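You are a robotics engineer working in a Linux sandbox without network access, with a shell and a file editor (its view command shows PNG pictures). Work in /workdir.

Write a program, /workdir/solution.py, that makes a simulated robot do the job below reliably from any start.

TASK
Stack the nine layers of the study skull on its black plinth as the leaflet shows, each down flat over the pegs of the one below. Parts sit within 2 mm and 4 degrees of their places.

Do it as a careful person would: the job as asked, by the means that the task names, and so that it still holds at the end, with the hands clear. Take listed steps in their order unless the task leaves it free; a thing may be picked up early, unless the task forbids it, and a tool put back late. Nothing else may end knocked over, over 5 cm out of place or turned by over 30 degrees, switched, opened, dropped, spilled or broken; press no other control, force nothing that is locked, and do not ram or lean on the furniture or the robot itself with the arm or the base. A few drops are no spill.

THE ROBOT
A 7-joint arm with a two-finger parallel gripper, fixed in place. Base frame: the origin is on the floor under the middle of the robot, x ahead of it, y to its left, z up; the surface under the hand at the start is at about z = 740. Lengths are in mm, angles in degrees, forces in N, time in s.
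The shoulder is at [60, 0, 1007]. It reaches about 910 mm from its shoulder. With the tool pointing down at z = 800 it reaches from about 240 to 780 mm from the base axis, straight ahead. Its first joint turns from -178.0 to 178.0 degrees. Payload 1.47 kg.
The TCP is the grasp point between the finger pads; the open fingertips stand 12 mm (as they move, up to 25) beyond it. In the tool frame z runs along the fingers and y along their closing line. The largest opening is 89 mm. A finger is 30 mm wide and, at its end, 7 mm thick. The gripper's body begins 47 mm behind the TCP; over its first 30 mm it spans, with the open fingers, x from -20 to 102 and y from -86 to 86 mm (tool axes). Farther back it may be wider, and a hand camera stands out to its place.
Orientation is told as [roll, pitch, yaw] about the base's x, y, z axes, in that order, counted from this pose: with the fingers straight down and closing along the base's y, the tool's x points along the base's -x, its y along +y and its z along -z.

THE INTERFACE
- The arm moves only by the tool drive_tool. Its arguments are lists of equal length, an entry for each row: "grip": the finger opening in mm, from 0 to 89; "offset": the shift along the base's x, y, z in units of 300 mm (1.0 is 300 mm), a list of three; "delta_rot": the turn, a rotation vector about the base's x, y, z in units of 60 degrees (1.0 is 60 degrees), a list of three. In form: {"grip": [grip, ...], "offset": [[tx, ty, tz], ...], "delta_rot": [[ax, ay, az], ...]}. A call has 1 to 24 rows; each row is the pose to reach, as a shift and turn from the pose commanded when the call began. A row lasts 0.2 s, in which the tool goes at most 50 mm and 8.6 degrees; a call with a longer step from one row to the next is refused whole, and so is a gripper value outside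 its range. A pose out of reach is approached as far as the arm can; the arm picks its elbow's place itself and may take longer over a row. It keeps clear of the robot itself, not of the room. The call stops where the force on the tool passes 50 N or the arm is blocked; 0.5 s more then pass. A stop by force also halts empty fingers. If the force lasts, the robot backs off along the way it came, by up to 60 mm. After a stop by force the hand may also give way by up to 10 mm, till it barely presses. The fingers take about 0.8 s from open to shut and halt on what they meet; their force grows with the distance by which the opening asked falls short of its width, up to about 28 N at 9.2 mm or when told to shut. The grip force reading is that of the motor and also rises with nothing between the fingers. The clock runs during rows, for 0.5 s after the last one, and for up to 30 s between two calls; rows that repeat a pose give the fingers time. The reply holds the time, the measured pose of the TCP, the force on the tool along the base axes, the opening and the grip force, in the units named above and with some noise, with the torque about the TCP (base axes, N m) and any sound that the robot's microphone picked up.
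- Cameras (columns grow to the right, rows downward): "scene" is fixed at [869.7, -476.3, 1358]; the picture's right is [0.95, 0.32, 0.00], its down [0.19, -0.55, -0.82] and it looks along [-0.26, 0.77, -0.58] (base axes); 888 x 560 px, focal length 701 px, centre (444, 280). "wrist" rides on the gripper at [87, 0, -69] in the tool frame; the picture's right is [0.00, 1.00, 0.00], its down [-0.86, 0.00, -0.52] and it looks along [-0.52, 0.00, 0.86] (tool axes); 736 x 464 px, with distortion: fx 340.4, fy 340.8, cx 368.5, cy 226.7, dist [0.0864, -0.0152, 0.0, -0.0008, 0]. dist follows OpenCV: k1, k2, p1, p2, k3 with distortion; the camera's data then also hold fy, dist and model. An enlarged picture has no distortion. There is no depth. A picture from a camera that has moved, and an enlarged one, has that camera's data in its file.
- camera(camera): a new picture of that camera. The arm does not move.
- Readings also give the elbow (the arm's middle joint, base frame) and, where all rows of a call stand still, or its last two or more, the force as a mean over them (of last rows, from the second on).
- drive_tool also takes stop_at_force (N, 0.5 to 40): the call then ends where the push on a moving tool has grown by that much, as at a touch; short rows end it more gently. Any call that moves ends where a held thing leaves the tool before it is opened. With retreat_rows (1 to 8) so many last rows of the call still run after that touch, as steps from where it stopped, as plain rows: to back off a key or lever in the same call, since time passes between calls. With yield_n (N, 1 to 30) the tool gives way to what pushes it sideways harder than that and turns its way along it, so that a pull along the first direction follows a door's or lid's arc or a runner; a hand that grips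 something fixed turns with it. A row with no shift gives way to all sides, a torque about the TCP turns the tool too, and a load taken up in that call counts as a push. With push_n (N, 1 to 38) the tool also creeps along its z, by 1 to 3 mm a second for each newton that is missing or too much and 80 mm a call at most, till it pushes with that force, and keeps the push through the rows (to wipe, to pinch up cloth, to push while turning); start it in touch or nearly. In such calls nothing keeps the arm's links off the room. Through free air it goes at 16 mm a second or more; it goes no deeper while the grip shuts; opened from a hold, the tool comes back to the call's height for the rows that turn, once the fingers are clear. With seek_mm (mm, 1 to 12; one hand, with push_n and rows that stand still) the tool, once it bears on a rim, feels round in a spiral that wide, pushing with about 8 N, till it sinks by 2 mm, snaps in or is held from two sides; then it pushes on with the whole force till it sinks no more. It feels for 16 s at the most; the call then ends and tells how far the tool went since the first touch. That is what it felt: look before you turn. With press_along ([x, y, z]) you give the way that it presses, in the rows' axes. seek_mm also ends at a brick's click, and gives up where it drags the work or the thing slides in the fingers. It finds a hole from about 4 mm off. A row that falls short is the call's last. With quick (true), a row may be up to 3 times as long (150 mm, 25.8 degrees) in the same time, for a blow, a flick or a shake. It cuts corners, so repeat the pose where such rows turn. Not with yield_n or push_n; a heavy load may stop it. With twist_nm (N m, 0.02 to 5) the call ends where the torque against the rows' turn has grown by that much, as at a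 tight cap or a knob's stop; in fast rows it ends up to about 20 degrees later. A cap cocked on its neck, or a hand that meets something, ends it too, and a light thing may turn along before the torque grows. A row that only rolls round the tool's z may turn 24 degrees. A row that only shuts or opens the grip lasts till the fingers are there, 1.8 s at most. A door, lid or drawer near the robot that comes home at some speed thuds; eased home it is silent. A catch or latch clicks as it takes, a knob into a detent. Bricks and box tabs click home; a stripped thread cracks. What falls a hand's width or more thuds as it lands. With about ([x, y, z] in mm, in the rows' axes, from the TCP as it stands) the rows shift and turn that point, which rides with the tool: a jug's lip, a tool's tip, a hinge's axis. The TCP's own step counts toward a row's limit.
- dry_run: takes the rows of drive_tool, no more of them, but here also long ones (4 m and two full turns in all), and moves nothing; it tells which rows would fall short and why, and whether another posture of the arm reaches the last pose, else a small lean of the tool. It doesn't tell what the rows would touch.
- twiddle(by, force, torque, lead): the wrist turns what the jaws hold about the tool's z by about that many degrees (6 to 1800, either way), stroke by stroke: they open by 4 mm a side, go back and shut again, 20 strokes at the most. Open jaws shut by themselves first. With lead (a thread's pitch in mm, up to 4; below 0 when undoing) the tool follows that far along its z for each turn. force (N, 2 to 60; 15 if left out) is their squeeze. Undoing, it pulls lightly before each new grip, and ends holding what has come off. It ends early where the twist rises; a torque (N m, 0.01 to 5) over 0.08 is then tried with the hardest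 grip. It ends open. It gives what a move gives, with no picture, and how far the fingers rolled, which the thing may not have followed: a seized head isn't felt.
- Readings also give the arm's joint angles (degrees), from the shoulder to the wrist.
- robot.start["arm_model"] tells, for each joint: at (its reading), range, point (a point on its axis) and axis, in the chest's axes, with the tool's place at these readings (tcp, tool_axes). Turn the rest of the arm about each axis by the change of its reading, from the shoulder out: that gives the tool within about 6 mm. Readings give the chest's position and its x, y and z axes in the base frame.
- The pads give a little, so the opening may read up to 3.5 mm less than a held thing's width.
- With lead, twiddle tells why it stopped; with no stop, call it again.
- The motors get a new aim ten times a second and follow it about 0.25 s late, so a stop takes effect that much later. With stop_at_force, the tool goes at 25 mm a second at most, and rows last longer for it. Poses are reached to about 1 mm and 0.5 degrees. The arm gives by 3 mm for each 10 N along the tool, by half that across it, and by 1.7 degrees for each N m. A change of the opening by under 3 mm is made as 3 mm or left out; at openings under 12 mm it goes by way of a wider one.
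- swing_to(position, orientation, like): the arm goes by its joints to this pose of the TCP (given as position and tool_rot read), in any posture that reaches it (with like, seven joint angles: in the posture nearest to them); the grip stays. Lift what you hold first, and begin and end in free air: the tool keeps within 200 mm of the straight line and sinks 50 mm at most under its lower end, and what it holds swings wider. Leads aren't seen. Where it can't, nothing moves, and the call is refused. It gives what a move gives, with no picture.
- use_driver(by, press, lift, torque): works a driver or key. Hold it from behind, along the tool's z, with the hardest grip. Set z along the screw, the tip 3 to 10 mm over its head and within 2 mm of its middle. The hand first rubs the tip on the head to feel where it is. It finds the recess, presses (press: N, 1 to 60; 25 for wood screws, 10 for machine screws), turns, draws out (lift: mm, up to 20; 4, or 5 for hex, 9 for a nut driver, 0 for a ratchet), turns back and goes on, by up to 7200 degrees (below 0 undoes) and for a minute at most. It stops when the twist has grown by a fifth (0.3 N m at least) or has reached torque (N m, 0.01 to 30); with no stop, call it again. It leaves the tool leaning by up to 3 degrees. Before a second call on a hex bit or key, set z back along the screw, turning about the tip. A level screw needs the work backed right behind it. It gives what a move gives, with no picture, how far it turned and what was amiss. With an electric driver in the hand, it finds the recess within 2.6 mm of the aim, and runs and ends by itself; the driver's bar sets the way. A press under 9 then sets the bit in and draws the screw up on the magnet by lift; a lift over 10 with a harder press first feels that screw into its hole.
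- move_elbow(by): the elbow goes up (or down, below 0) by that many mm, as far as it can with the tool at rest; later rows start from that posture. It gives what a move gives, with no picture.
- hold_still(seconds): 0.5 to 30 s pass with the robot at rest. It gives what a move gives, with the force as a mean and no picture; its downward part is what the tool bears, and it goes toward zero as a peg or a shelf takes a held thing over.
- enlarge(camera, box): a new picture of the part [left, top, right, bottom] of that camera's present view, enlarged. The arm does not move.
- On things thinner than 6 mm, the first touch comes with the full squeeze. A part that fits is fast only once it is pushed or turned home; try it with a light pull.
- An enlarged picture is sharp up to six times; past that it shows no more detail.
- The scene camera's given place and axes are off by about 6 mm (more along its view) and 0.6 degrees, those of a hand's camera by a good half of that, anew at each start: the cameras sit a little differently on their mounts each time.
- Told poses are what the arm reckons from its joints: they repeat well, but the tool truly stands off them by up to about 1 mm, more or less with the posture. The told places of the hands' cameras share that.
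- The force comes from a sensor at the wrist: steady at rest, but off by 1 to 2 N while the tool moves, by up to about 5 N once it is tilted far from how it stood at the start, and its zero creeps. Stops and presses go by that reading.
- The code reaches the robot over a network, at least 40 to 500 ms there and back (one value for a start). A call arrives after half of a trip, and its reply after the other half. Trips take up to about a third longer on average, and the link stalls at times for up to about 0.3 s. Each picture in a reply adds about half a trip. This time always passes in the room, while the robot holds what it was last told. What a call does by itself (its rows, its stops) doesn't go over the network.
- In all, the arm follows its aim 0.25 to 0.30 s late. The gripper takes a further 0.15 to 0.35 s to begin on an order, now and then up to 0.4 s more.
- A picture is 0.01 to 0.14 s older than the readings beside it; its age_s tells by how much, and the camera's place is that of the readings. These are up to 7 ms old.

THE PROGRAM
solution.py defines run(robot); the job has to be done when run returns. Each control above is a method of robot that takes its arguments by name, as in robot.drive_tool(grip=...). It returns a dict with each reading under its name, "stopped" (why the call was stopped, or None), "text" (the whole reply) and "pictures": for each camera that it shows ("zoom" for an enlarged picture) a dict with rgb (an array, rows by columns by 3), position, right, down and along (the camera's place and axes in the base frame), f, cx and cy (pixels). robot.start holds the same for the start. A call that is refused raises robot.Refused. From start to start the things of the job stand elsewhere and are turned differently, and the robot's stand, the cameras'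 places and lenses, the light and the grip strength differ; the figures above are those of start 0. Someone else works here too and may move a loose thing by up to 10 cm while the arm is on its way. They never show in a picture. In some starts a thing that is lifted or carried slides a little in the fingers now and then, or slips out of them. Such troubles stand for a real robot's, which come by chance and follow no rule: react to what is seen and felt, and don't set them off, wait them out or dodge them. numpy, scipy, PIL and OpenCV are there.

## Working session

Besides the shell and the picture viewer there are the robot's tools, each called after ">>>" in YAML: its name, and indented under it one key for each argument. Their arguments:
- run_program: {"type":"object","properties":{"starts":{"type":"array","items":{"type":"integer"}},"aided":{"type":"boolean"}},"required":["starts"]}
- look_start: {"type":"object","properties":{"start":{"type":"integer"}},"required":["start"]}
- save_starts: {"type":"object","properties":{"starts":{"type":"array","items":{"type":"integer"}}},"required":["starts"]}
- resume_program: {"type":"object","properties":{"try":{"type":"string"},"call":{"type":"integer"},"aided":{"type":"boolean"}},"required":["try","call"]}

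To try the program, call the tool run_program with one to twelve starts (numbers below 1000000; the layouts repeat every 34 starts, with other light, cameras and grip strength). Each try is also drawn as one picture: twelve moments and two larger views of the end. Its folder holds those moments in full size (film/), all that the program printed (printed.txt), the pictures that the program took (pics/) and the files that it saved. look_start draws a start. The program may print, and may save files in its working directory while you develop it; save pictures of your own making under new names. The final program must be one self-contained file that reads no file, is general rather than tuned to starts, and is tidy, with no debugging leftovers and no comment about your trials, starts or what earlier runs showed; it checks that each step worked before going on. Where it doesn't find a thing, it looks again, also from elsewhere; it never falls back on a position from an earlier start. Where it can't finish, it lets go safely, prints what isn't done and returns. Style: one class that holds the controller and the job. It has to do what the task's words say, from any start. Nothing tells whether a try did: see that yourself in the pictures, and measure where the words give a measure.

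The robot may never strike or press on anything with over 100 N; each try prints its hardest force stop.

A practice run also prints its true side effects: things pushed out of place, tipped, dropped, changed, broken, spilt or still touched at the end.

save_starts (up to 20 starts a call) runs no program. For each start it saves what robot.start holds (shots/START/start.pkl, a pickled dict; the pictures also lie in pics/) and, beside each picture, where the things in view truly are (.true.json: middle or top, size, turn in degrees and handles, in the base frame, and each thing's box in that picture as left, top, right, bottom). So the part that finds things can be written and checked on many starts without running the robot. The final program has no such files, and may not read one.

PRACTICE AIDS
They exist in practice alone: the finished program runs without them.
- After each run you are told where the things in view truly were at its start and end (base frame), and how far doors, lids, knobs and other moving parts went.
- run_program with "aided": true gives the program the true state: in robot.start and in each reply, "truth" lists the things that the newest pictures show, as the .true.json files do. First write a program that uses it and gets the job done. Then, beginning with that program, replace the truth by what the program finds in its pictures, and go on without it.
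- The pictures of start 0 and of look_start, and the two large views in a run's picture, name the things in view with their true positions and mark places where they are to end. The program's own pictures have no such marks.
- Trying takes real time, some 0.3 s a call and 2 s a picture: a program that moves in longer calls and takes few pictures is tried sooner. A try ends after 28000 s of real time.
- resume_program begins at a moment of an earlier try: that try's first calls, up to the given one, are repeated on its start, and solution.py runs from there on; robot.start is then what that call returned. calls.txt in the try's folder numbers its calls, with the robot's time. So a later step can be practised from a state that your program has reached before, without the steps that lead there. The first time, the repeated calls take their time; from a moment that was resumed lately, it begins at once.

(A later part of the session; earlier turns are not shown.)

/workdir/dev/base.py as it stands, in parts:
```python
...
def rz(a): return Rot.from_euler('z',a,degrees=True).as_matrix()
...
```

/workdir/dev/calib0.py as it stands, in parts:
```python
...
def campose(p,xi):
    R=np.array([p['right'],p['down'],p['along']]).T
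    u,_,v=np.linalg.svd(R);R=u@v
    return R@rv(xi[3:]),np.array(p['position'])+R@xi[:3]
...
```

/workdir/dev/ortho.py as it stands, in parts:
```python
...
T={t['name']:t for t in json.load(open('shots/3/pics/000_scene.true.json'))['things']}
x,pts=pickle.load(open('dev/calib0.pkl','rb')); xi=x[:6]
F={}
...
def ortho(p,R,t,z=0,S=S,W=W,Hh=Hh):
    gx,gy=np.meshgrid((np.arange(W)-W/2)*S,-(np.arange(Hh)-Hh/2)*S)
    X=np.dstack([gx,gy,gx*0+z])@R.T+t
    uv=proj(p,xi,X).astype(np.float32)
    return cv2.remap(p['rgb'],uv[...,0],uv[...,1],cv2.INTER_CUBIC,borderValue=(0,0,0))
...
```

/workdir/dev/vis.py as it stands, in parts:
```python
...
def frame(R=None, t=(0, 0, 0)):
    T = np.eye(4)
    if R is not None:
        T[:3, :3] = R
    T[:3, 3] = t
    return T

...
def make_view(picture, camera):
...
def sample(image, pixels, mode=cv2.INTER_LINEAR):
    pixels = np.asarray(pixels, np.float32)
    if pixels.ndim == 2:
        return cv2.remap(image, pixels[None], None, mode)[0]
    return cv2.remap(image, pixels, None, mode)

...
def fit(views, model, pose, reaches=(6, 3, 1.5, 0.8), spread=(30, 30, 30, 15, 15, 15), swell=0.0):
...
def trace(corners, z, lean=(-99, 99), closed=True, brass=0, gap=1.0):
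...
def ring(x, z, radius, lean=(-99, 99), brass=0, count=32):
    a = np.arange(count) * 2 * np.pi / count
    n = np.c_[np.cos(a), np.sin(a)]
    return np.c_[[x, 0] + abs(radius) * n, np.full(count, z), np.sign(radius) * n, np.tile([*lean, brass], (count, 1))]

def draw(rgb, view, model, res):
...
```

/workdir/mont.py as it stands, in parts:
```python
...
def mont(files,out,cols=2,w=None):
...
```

View /workdir/a.png

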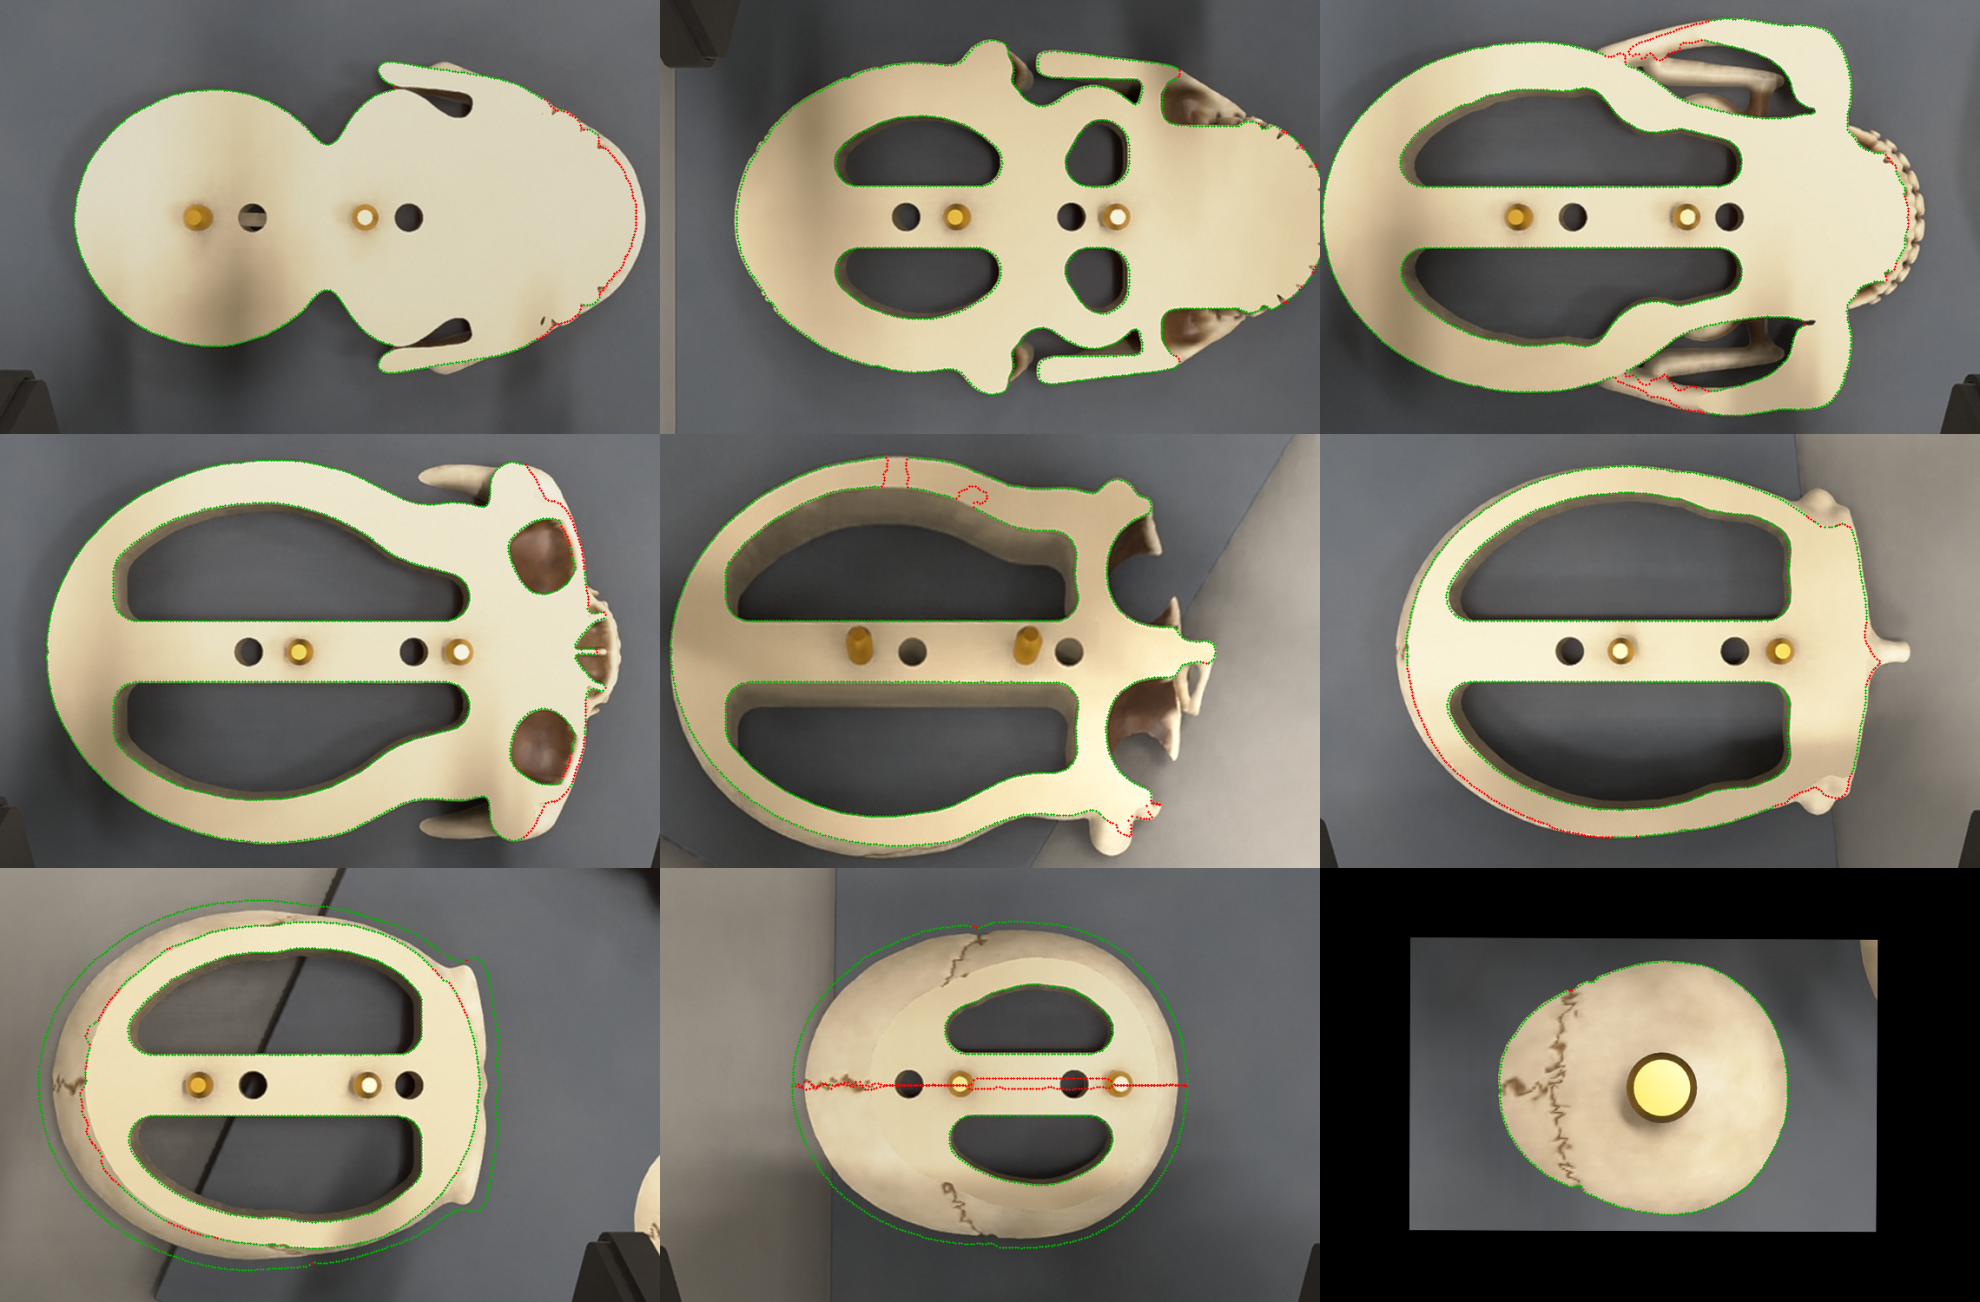

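```bash
cd /workdir; cat > dev/crownfr.py <<'E'
from ortho import *
from vis import *
from scipy.spatial import cKDTree
from scipy.optimize import minimize
M=pickle.load(open('dev/lines.pkl','rb'))
c=M['crown'][0]['c']; dense=trace(c,0,gap=.03)[:,:2]; tree=cKDTree(dense)
def asym(x):
    Rm=rz(x[1])[:2,:2]; p=(c-[0,x[0]])@Rm; p=(p*[1,-1])@Rm.T+[0,x[0]]
    return np.sqrt(tree.query(p)[0]**2+.01).mean()
s=minimize(asym,[-.7,0],method='Nelder-Mead'); print('symmetry axis',s.x,s.fun)
R,t,_=F['crown layer']
V=[make_view(l['pic'],frame(*campose(l['pic'],xi))) for l in L if l['tag'][0]=='crown layer' and l['tag'][1][:3] in('obl','mid')]
for nm,m in (('side',np.vstack([ring(0,z,6.5,(-.06,.06),1,96) for z in (19,21,23,25)])),('top',ring(0,29,5.,(.5,9),1,64)),('sh',ring(0,26,6.5,(.1,.35),1,64))):
    r=fit(V,m,frame(R,t+R@[2.2,-.7,0]),(2,1,.8),(5,5,.001,.001,.001,.001)); print(nm,R.T@(r['pose'][:3,3]-t),r['support'],r['error'],r['swell'],np.median(r['miss']))
R,t,_=F['dome layer']
ims=np.array([ortho(l['pic'],R,t,0,.08,1200,1000) for l in L if l['tag'][0]=='dome layer' and l['tag'][1][:3] in('obl','top')]).astype(np.float32)[...,1]
g=sum(np.minimum(np.hypot(*np.gradient(cv2.GaussianBlur(i,(0,0),2.5))),1.5) for i in ims)
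im=np.dstack([(g/9*255).clip(0,255).astype(np.uint8)]*3)
p=(c-[2.2,-.7])@rz(s.x[1])[:2,:2]+[11,0]
for q in p: cv2.circle(im,(int(round(600+q[0]/.08)),int(round(500-q[1]/.08))),2,(0,0,255),-1)
cv2.imwrite('a.png',im)
E
python3 dev/crownfr.py
```

```text
symmetry axis [-0.61421002  0.48382016] 0.16959094502122996
side [ 2.82056354e+00 -6.94782204e-01 -1.78668188e-07] 0.4915254237288136 0.08319551815490667 0.15196842393188276 -0.1659402740901897
top [ 2.46758985e+00 -1.59049998e+00  2.86946397e-06] 0.44871794871794873 0.13968219190712497 0.15169855116358888 -0.1175600963058343
sh [ 2.60004130e+00 -2.84847577e-01  1.21924722e-06] 0.55 0.18910204314326737 0.15181804736048565 -0.2670758810416476
```

View /workdir/a.png

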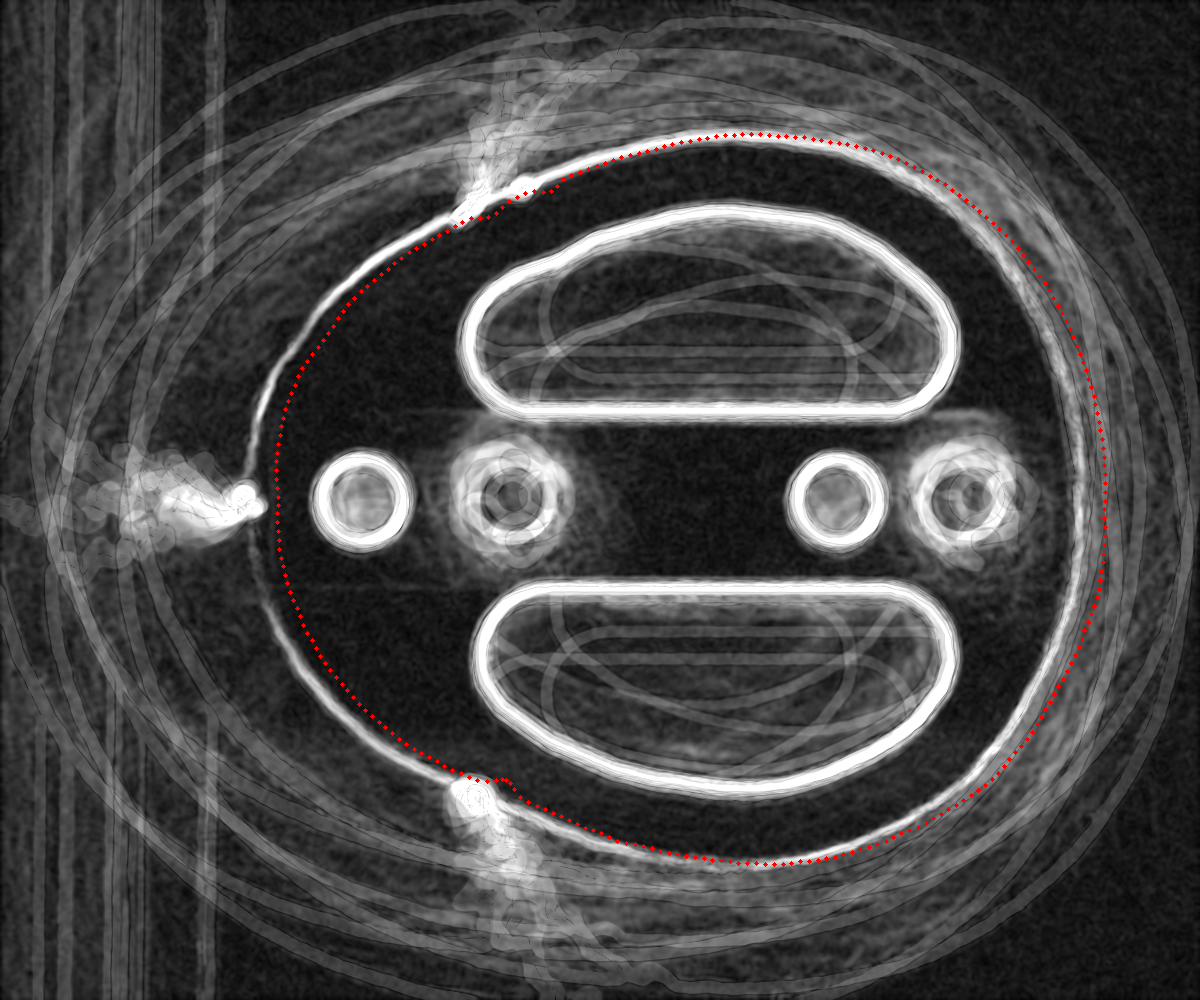

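```bash
cd /workdir; cat >> dev/crownfr.py <<'E'
def cost(x):
    p=(c-[2.2,-.7])@rz(x[2])[:2,:2].T+x[:2]
    return -sample(g.astype(np.float32),np.c_[600+p[:,0]/.08,500-p[:,1]/.08]).mean()
from scipy.ndimage import map_coordinates
def cost(x):
    p=(c-[2.2,-.7])@rz(x[2])[:2,:2].T+x[:2]
    return -map_coordinates(g,[500-p[:,1]/.08,600+p[:,0]/.08],order=1).mean()
s=min((minimize(cost,[9,0,a],method='Nelder-Mead',options=dict(initial_simplex=np.array([9,0,a])+np.r_[np.zeros((1,3)),np.eye(3)*.3])) for a in(-1,0,1)),key=lambda s:s.fun); print('crown in dome',s.x,s.fun)
Tc=frame(rz(s.x[2]),[s.x[0]-11,s.x[1],0])@frame(None,[-2.2,.7,0])
pickle.dump(Tc,open('dev/crownT.pkl','wb'))
R,t,_=F['crown layer']; P=frame(R,t)@np.linalg.inv(Tc)
LV=[l for l in L if l['tag'][0]=='crown layer' and l['tag'][1][:3] in('obl','mid')]
m=np.vstack([ring(-2,z,6.6,(-.06,.06),1,96) for z in (19,21,23,25)]+[ring(-2,30,5.,(.5,9),1,64),ring(-2,27,6.6,(.1,.4),1,64)])
r=fit(V,m,P,(2,1,.8),(5,5,.001,.001,.001,.001)); print(np.linalg.inv(P)@r['pose'][:,3],r['support'],r['error'])
for k,nm in enumerate(['19','21','23','25']): print(nm,np.median(r['miss'][r['index']//96==k]))
print('top',np.median(r['miss'][(r['index']>=384)&(r['index']<448)]),'sh',np.median(r['miss'][r['index']>=448]))
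mont([draw(l['pic']['rgb'],v,m,r) for l,v in zip(LV,V)][1:9:2]+[V[1]['brass'].clip(0,255).astype(np.uint8),V[3]['brass'].clip(0,255).astype(np.uint8)],'a.png',2)
E
python3 dev/crownfr.py | tail -7
```

```text
crown in dome [ 8.9798052  -0.02071232  0.32892947] -7.183459758758545
[2.14838487e-01 1.90066633e-01 2.45036028e-05 1.00000000e+00] 0.7911646586345381 0.22387635521193638
19 -0.2841534576304965
21 -0.2899746973543291
23 -0.29527586286440666
25 -0.3016694201055462
top -0.19681208590447924 sh -0.013900522416972353
```

View /workdir/a.png

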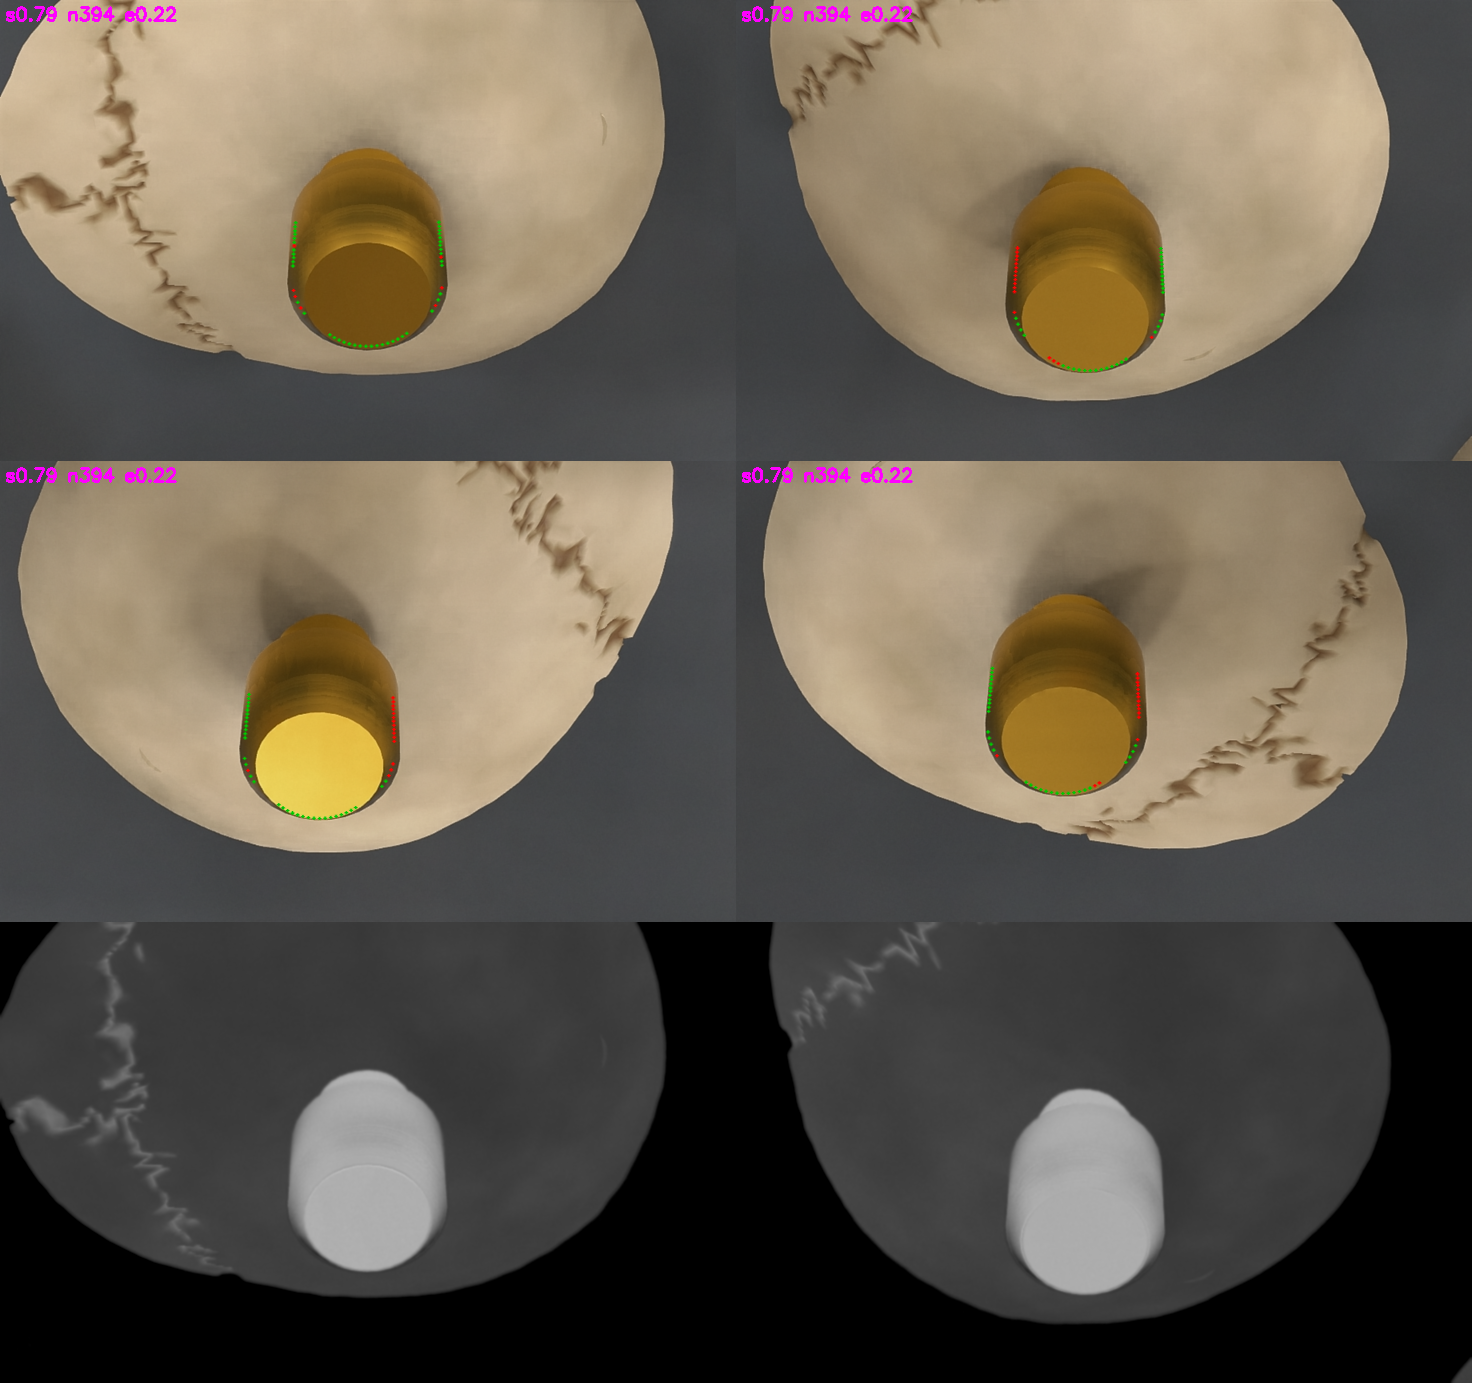

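```bash
cd /workdir; ls; ls dev runs; cat dev/vis.py; cat dev/base.py
```

```text
a.png
b.png
c.png
dev
m0.png
m1.png
m2.png
mont.py
pics
runs
shots
solution.py
start0
summ.py
dev:
base.py
build.py
calib0.pkl
calib0.py
calib1.py
collect.py
collect2.py
crownT.pkl
crownfr.py
knob.py
lines.pkl
ortho.py
pegs.py
vis.py

runs:
002_start1
004_start0
005_start3
006_start3
import numpy as np, cv2
from scipy import fft
from scipy.spatial.transform import Rotation

def frame(R=None, t=(0, 0, 0)):
    T = np.eye(4)
    if R is not None:
        T[:3, :3] = R
    T[:3, 3] = t
    return T

def turn(vector):
    return cv2.Rodrigues(np.radians(np.asarray(vector, float)))[0]

def turn_of(R):
    return Rotation.from_matrix(R[:3, :3]).as_rotvec(degrees=True)

def apply(T, points):
    return points @ T[:3, :3].T + T[:3, 3]

def make_view(picture, camera):
    rgb = cv2.GaussianBlur(picture['rgb'].astype(np.float32), (0, 0), 0.8)
    bright = 0.7 * rgb[..., 0] + 0.3 * rgb[..., 1]
    brass = 255 * (rgb[..., 0] - rgb[..., 2]) / (rgb[..., 0] + 25)
    channels = np.dstack([cv2.Sobel(c, cv2.CV_32F, dx, 1 - dx, scale=1 / 8) for c in (bright, brass) for dx in (1, 0)])
    free = np.zeros(bright.shape, np.uint8)
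    free[4:-4, 4:-4] = 1
    return dict(camera=camera, f=picture['f'], centre=np.array([picture['cx'], picture['cy']]), bright=bright, brass=brass, slopes=channels, free=free)

def project(view, points):
    C = view['camera']
    local = (points - C[:3, 3]) @ C[:3, :3]
    depth = np.maximum(local[..., 2], 1.0)
    return local[..., :2] / depth[..., None] * view['f'] + view['centre'], depth

def sample(image, pixels, mode=cv2.INTER_LINEAR):
    pixels = np.asarray(pixels, np.float32)
    if pixels.ndim == 2:
        return cv2.remap(image, pixels[None], None, mode)[0]
    return cv2.remap(image, pixels, None, mode)

def find_edges(view, model, pose, reach):
    """model rows: x y z nx ny lo hi brass"""
    C = view['camera']
    eye = (C[:3, 3] - pose[:3, 3]) @ pose[:3, :3]
    ray = model[:, :3] - eye
    lean = (ray[:, :2] * model[:, 3:5]).sum(1) / np.maximum(-ray[:, 2], 1e-3)
    points = apply(pose, model[:, :3])
    pixel, depth = project(view, points)
    index = np.flatnonzero((lean >= model[:, 5]) & (lean <= model[:, 6]) & (sample(view['free'], pixel, cv2.INTER_NEAREST) > 0))
    if len(index) < 8:
        return None
    rows, points, pixel, depth = model[index], points[index], pixel[index], depth[index]
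    tangent = np.c_[-rows[:, 4], rows[:, 3], np.zeros(len(rows))] @ pose[:3, :3].T
    along = project(view, points + 0.1 * tangent)[0] - pixel
    normal = np.c_[-along[:, 1], along[:, 0]] / (np.linalg.norm(along, axis=1)[:, None] + 1e-9)
    size = depth / view['f']
    half = int(np.clip(reach / np.median(size), 3, 60))
    steps = np.arange(-half - 1, half + 2)
    line = pixel[:, None] + steps[None, :, None] * normal[:, None]
    slope = sample(view['slopes'], line)
    slope = np.where(rows[:, 7, None, None] > 0, slope[..., 2:], slope[..., :2])
    fall = -(slope * normal[:, None]).sum(2)
    across = np.abs(slope[..., 0] * normal[:, None, 1] - slope[..., 1] * normal[:, None, 0])
    a, b, c = fall[:, :-2], fall[:, 1:-1], fall[:, 2:]
    peak = (b >= a) & (b > c) & (b > 1.6 * across[:, 1:-1]) & (sample(view['free'], line[:, 1:-1], cv2.INTER_NEAREST) > 0)
    merit = np.where(peak, b, 0) * np.exp(-(steps[1:-1] / half) ** 2)
    best = merit.argmax(1)
    each = np.arange(len(best))
    a, b, c = a[each, best], b[each, best], c[each, best]
    found = (merit[each, best] > 0) & (b > max(2.0, 0.15 * np.percentile(b, 75)))
    shift = steps[1:-1][best] + 0.5 * (a - c) / np.minimum(a - 2 * b + c, -1e-6)
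    edge = (pixel + shift[:, None] * normal - view['centre']) / view['f']
    plane = np.c_[normal, -(normal * edge).sum(1)]
    plane = plane / np.linalg.norm(plane, axis=1)[:, None] @ C[:3, :3].T
    return dict(seen=len(index), index=index[found], plane=plane[found], level=plane[found] @ C[:3, 3], size=size[found], allindex=index)

def fit(views, model, pose, reaches=(6, 3, 1.5, 0.8), spread=(30, 30, 30, 15, 15, 15), swell=0.0):
    start, pose = pose, pose.copy()
    prior = np.r_[1 / np.array(spread, float) ** 2, 1 / 0.05 ** 2]
    for reach in reaches:
        found = [e for e in (find_edges(v, model, pose, reach) for v in views) if e]
        if sum(len(e['index']) for e in found) < 12:
            return dict(pose=pose, support=0.0, seen=0, count=0, error=9.9, sigma=np.full(6, 99.0), swell=0)
        index, plane, level, size = (np.concatenate([e[k] for e in found]) for k in ('index', 'plane', 'level', 'size'))
        for scale in (1.0, 0.6, 0.4, 0.25, 0.25):
            points = apply(pose, model[index, :3])
            miss = (points * plane).sum(1) - level + swell * size
            width = np.maximum(scale * reach, 0.6 * size)
            weight = 1 / (1 + (miss / width) ** 2) ** 2 / (2 * width) ** 2
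            J = np.c_[plane, np.radians(np.cross(points - pose[:3, 3], plane)), size]
            drift = np.r_[pose[:3, 3] - start[:3, 3], turn_of(pose[:3, :3] @ start[:3, :3].T), swell - 0.15]
            H = J.T @ (J * weight[:, None]) + np.diag(prior)
            step = -np.linalg.solve(H, J.T @ (weight * miss) + prior * drift)
            pose = frame(turn(step[3:6]) @ pose[:3, :3], pose[:3, 3] + step[:3])
            swell += step[6]
    close = np.abs(miss) < np.maximum(0.35, 0.8 * size)
    seen = sum(e['seen'] for e in found)
    return dict(pose=pose, support=close.sum() / seen, seen=seen, count=int(close.sum()), error=float(np.sqrt(np.mean(miss[close] ** 2))) if close.any() else 9.9,
                sigma=np.sqrt(np.diag(np.linalg.inv(H)))[:6], swell=swell, index=index, miss=miss, plane=plane)

def trace(corners, z, lean=(-99, 99), closed=True, brass=0, gap=1.0):
    c = np.asarray(corners, float).reshape(-1, 2)
    if closed:
        c = np.vstack([c, c[:1]])
    run = np.r_[0, np.cumsum(np.linalg.norm(np.diff(c, axis=0), axis=1))]
    n = max(int(run[-1] / gap), 1)
    s = (np.arange(n) + 0.5) * run[-1] / n
    at = lambda s: np.c_[np.interp(s, run, c[:, 0]), np.interp(s, run, c[:, 1])]
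    d = at(s + 0.5) - at(s - 0.5)
    d /= np.linalg.norm(d, axis=1)[:, None]
    return np.c_[at(s), np.full(n, z), d[:, 1], -d[:, 0], np.tile([*lean, brass], (n, 1))]

def ring(x, z, radius, lean=(-99, 99), brass=0, count=32):
    a = np.arange(count) * 2 * np.pi / count
    n = np.c_[np.cos(a), np.sin(a)]
    return np.c_[[x, 0] + abs(radius) * n, np.full(count, z), np.sign(radius) * n, np.tile([*lean, brass], (count, 1))]

def draw(rgb, view, model, res):
    im = np.ascontiguousarray(rgb[..., ::-1]).copy()
    e = find_edges(view, model, res['pose'], 0.8)
    if not e: return im
    uv = project(view, apply(res['pose'], model[:, :3]))[0]
    miss = (apply(res['pose'], model[e['index'], :3]) * e['plane']).sum(1) - e['level'] + res['swell'] * e['size']
    good = set(e['index'][np.abs(miss) < np.maximum(.35, .8 * e['size'])])
    for i in e['allindex']:
        cv2.circle(im, tuple(np.round(uv[i] * 16).astype(int).tolist()), 18, (0, 200, 0) if i in good else (0, 0, 255), -1, cv2.LINE_AA, 4)
    cv2.putText(im, f"s{res['support']:.2f} n{res['count']} e{res['error']:.2f}", (5, 20), 0, .6, (255, 0, 255), 2)
    return im
import numpy as np, cv2, pickle
from scipy.spatial.transform import Rotation as Rot
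R0=np.diag([-1.,1,-1])
def RR(r): return Rot.from_euler('xyz',r['tool_rot'],degrees=True).as_matrix()@R0
def rz(a): return Rot.from_euler('z',a,degrees=True).as_matrix()
def ry(a): return Rot.from_euler('y',a,degrees=True).as_matrix()
def rx(a): return Rot.from_euler('x',a,degrees=True).as_matrix()
def rv(w): return cv2.Rodrigues(np.asarray(w,float))[0]
def lg(R): return Rot.from_matrix(R).as_rotvec()
CAM=np.array([87.,0,-69]); AL=np.array([-.5167,0,.8561])
class J:
    def __init__(s,robot,start=None):
        s.robot=robot; s.r=robot.start; s.g=89; s.log=[]; s.m=(start or robot.start)['arm_model']
    def fk(s,q):
        m=s.m; R=np.eye(3); t=np.array([0,0,1007.]); P=[];A=[]
        for i in range(7):
            a=np.array(m['axis'][i]);a=a/np.linalg.norm(a);p=np.array(m['point'][i])
            P.append(R@p+t);A.append(R@a)
            Ri=rv(a*np.radians(q[i]-m['at'][i]))
            t=t+R@(p-Ri@p);R=R@Ri
        return R@np.array(m['tcp'])+t,R@np.array(m['tool_axes']).T,np.array(P),np.array(A)
    def ik(s,p,R):
        az=np.degrees(np.arctan2(p[1],p[0]-60))
        x=R[:,0]; q7=(az-np.degrees(np.arctan2(x[1],x[0]))+180)%360-180
        q=np.array([az,10,0,100,0,70,np.clip(q7,-165,165)],float)
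        lim=np.array(s.m['range'])+[8,-8]
        for it in range(80):
            t,Rq,P,A=s.fk(q)
            e=np.r_[p-t,300*lg(R@Rq.T)]
            Jm=np.vstack([np.cross(A,t-P).T,300*A.T])*np.pi/180
            Ji=Jm.T@np.linalg.inv(Jm@Jm.T+0.01*np.eye(6))
            z=np.zeros(7); z[2]=-0.3*q[2]; z[6]=-3*np.sign(q[6])*max(0,abs(q[6])-160)
            dq=Ji@e+(np.eye(7)-Ji@Jm)@z*(it<70)
            dq*=min(1,15/np.abs(dq).max()+1e-9)
            q=np.clip(q+dq,lim[:,0],lim[:,1])
        return q,np.linalg.norm(e)
    def show(s,tag=''):
        r=s.r; print(tag,r['clock'],r['position'],r['tool_rot'],r['force'],r['wrist_torque'],r['gripper_width'],r['finger_force'],r['joint angles'],r['stopped'],[l for l in r['text'].split('\n') if l.split(':')[0] not in ('clock','position','tool_rot','force','wrist_torque','gripper_width','finger_force','joint angles','elbow','chest position','chest axes',"joints allow a turn about the tool's z of")])
    def swing(s,p,R):
        q,e=s.ik(p,R)
        if e>1: print('no ik',p,e); return False
        try:
            s.r=s.robot.swing_to(position=list(map(float,p)),orientation=Rot.from_matrix(R@R0.T).as_euler('xyz',degrees=True).tolist(),like=q.tolist())
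        except s.robot.Refused as x:
            print('refused',x); return False
        print('want',p.round(1),q.round(1)); s.show('swing'); return True
    def move(s,p,R,step=40,**kw):
        while True:
            p0=np.array(s.r['position']);Ra=RR(s.r)
            d=np.array(p)-p0; w=Rot.from_matrix(R@Ra.T).as_rotvec(degrees=True)
            n=int(max(np.linalg.norm(d)/step,np.linalg.norm(w)/8))+1
            m=min(n,24)
            f=np.arange(1,m+1)/n
            s.r=s.robot.drive_tool(grip=[s.g]*m,offset=(f[:,None]*d/300).tolist(),delta_rot=(f[:,None]*w/60).tolist(),**kw)
            s.show('move')
            if m==n or s.r['stopped']: break
    def grip(s,g):
        s.g=g; s.r=s.robot.drive_tool(grip=[g],offset=[[0,0,0]],delta_rot=[[0,0,0]]); s.show('grip')
    def still(s,t=0.5):
        s.r=s.robot.hold_still(seconds=t); s.show('still')
    def snap(s,tag,box=None,cam='wrist'):
        r=s.robot.enlarge(camera=cam,box=[int(b) for b in box]) if box is not None else s.robot.camera(camera=cam)
        p=list(r['pictures'].values())[0]
        s.log.append(dict(tag=tag,pic=p,r={k:v for k,v in s.r.items() if k not in('pictures',)},truth=r.get('truth')))
        return p
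    def save(s): pickle.dump(s.log,open('log.pkl','wb'))
```

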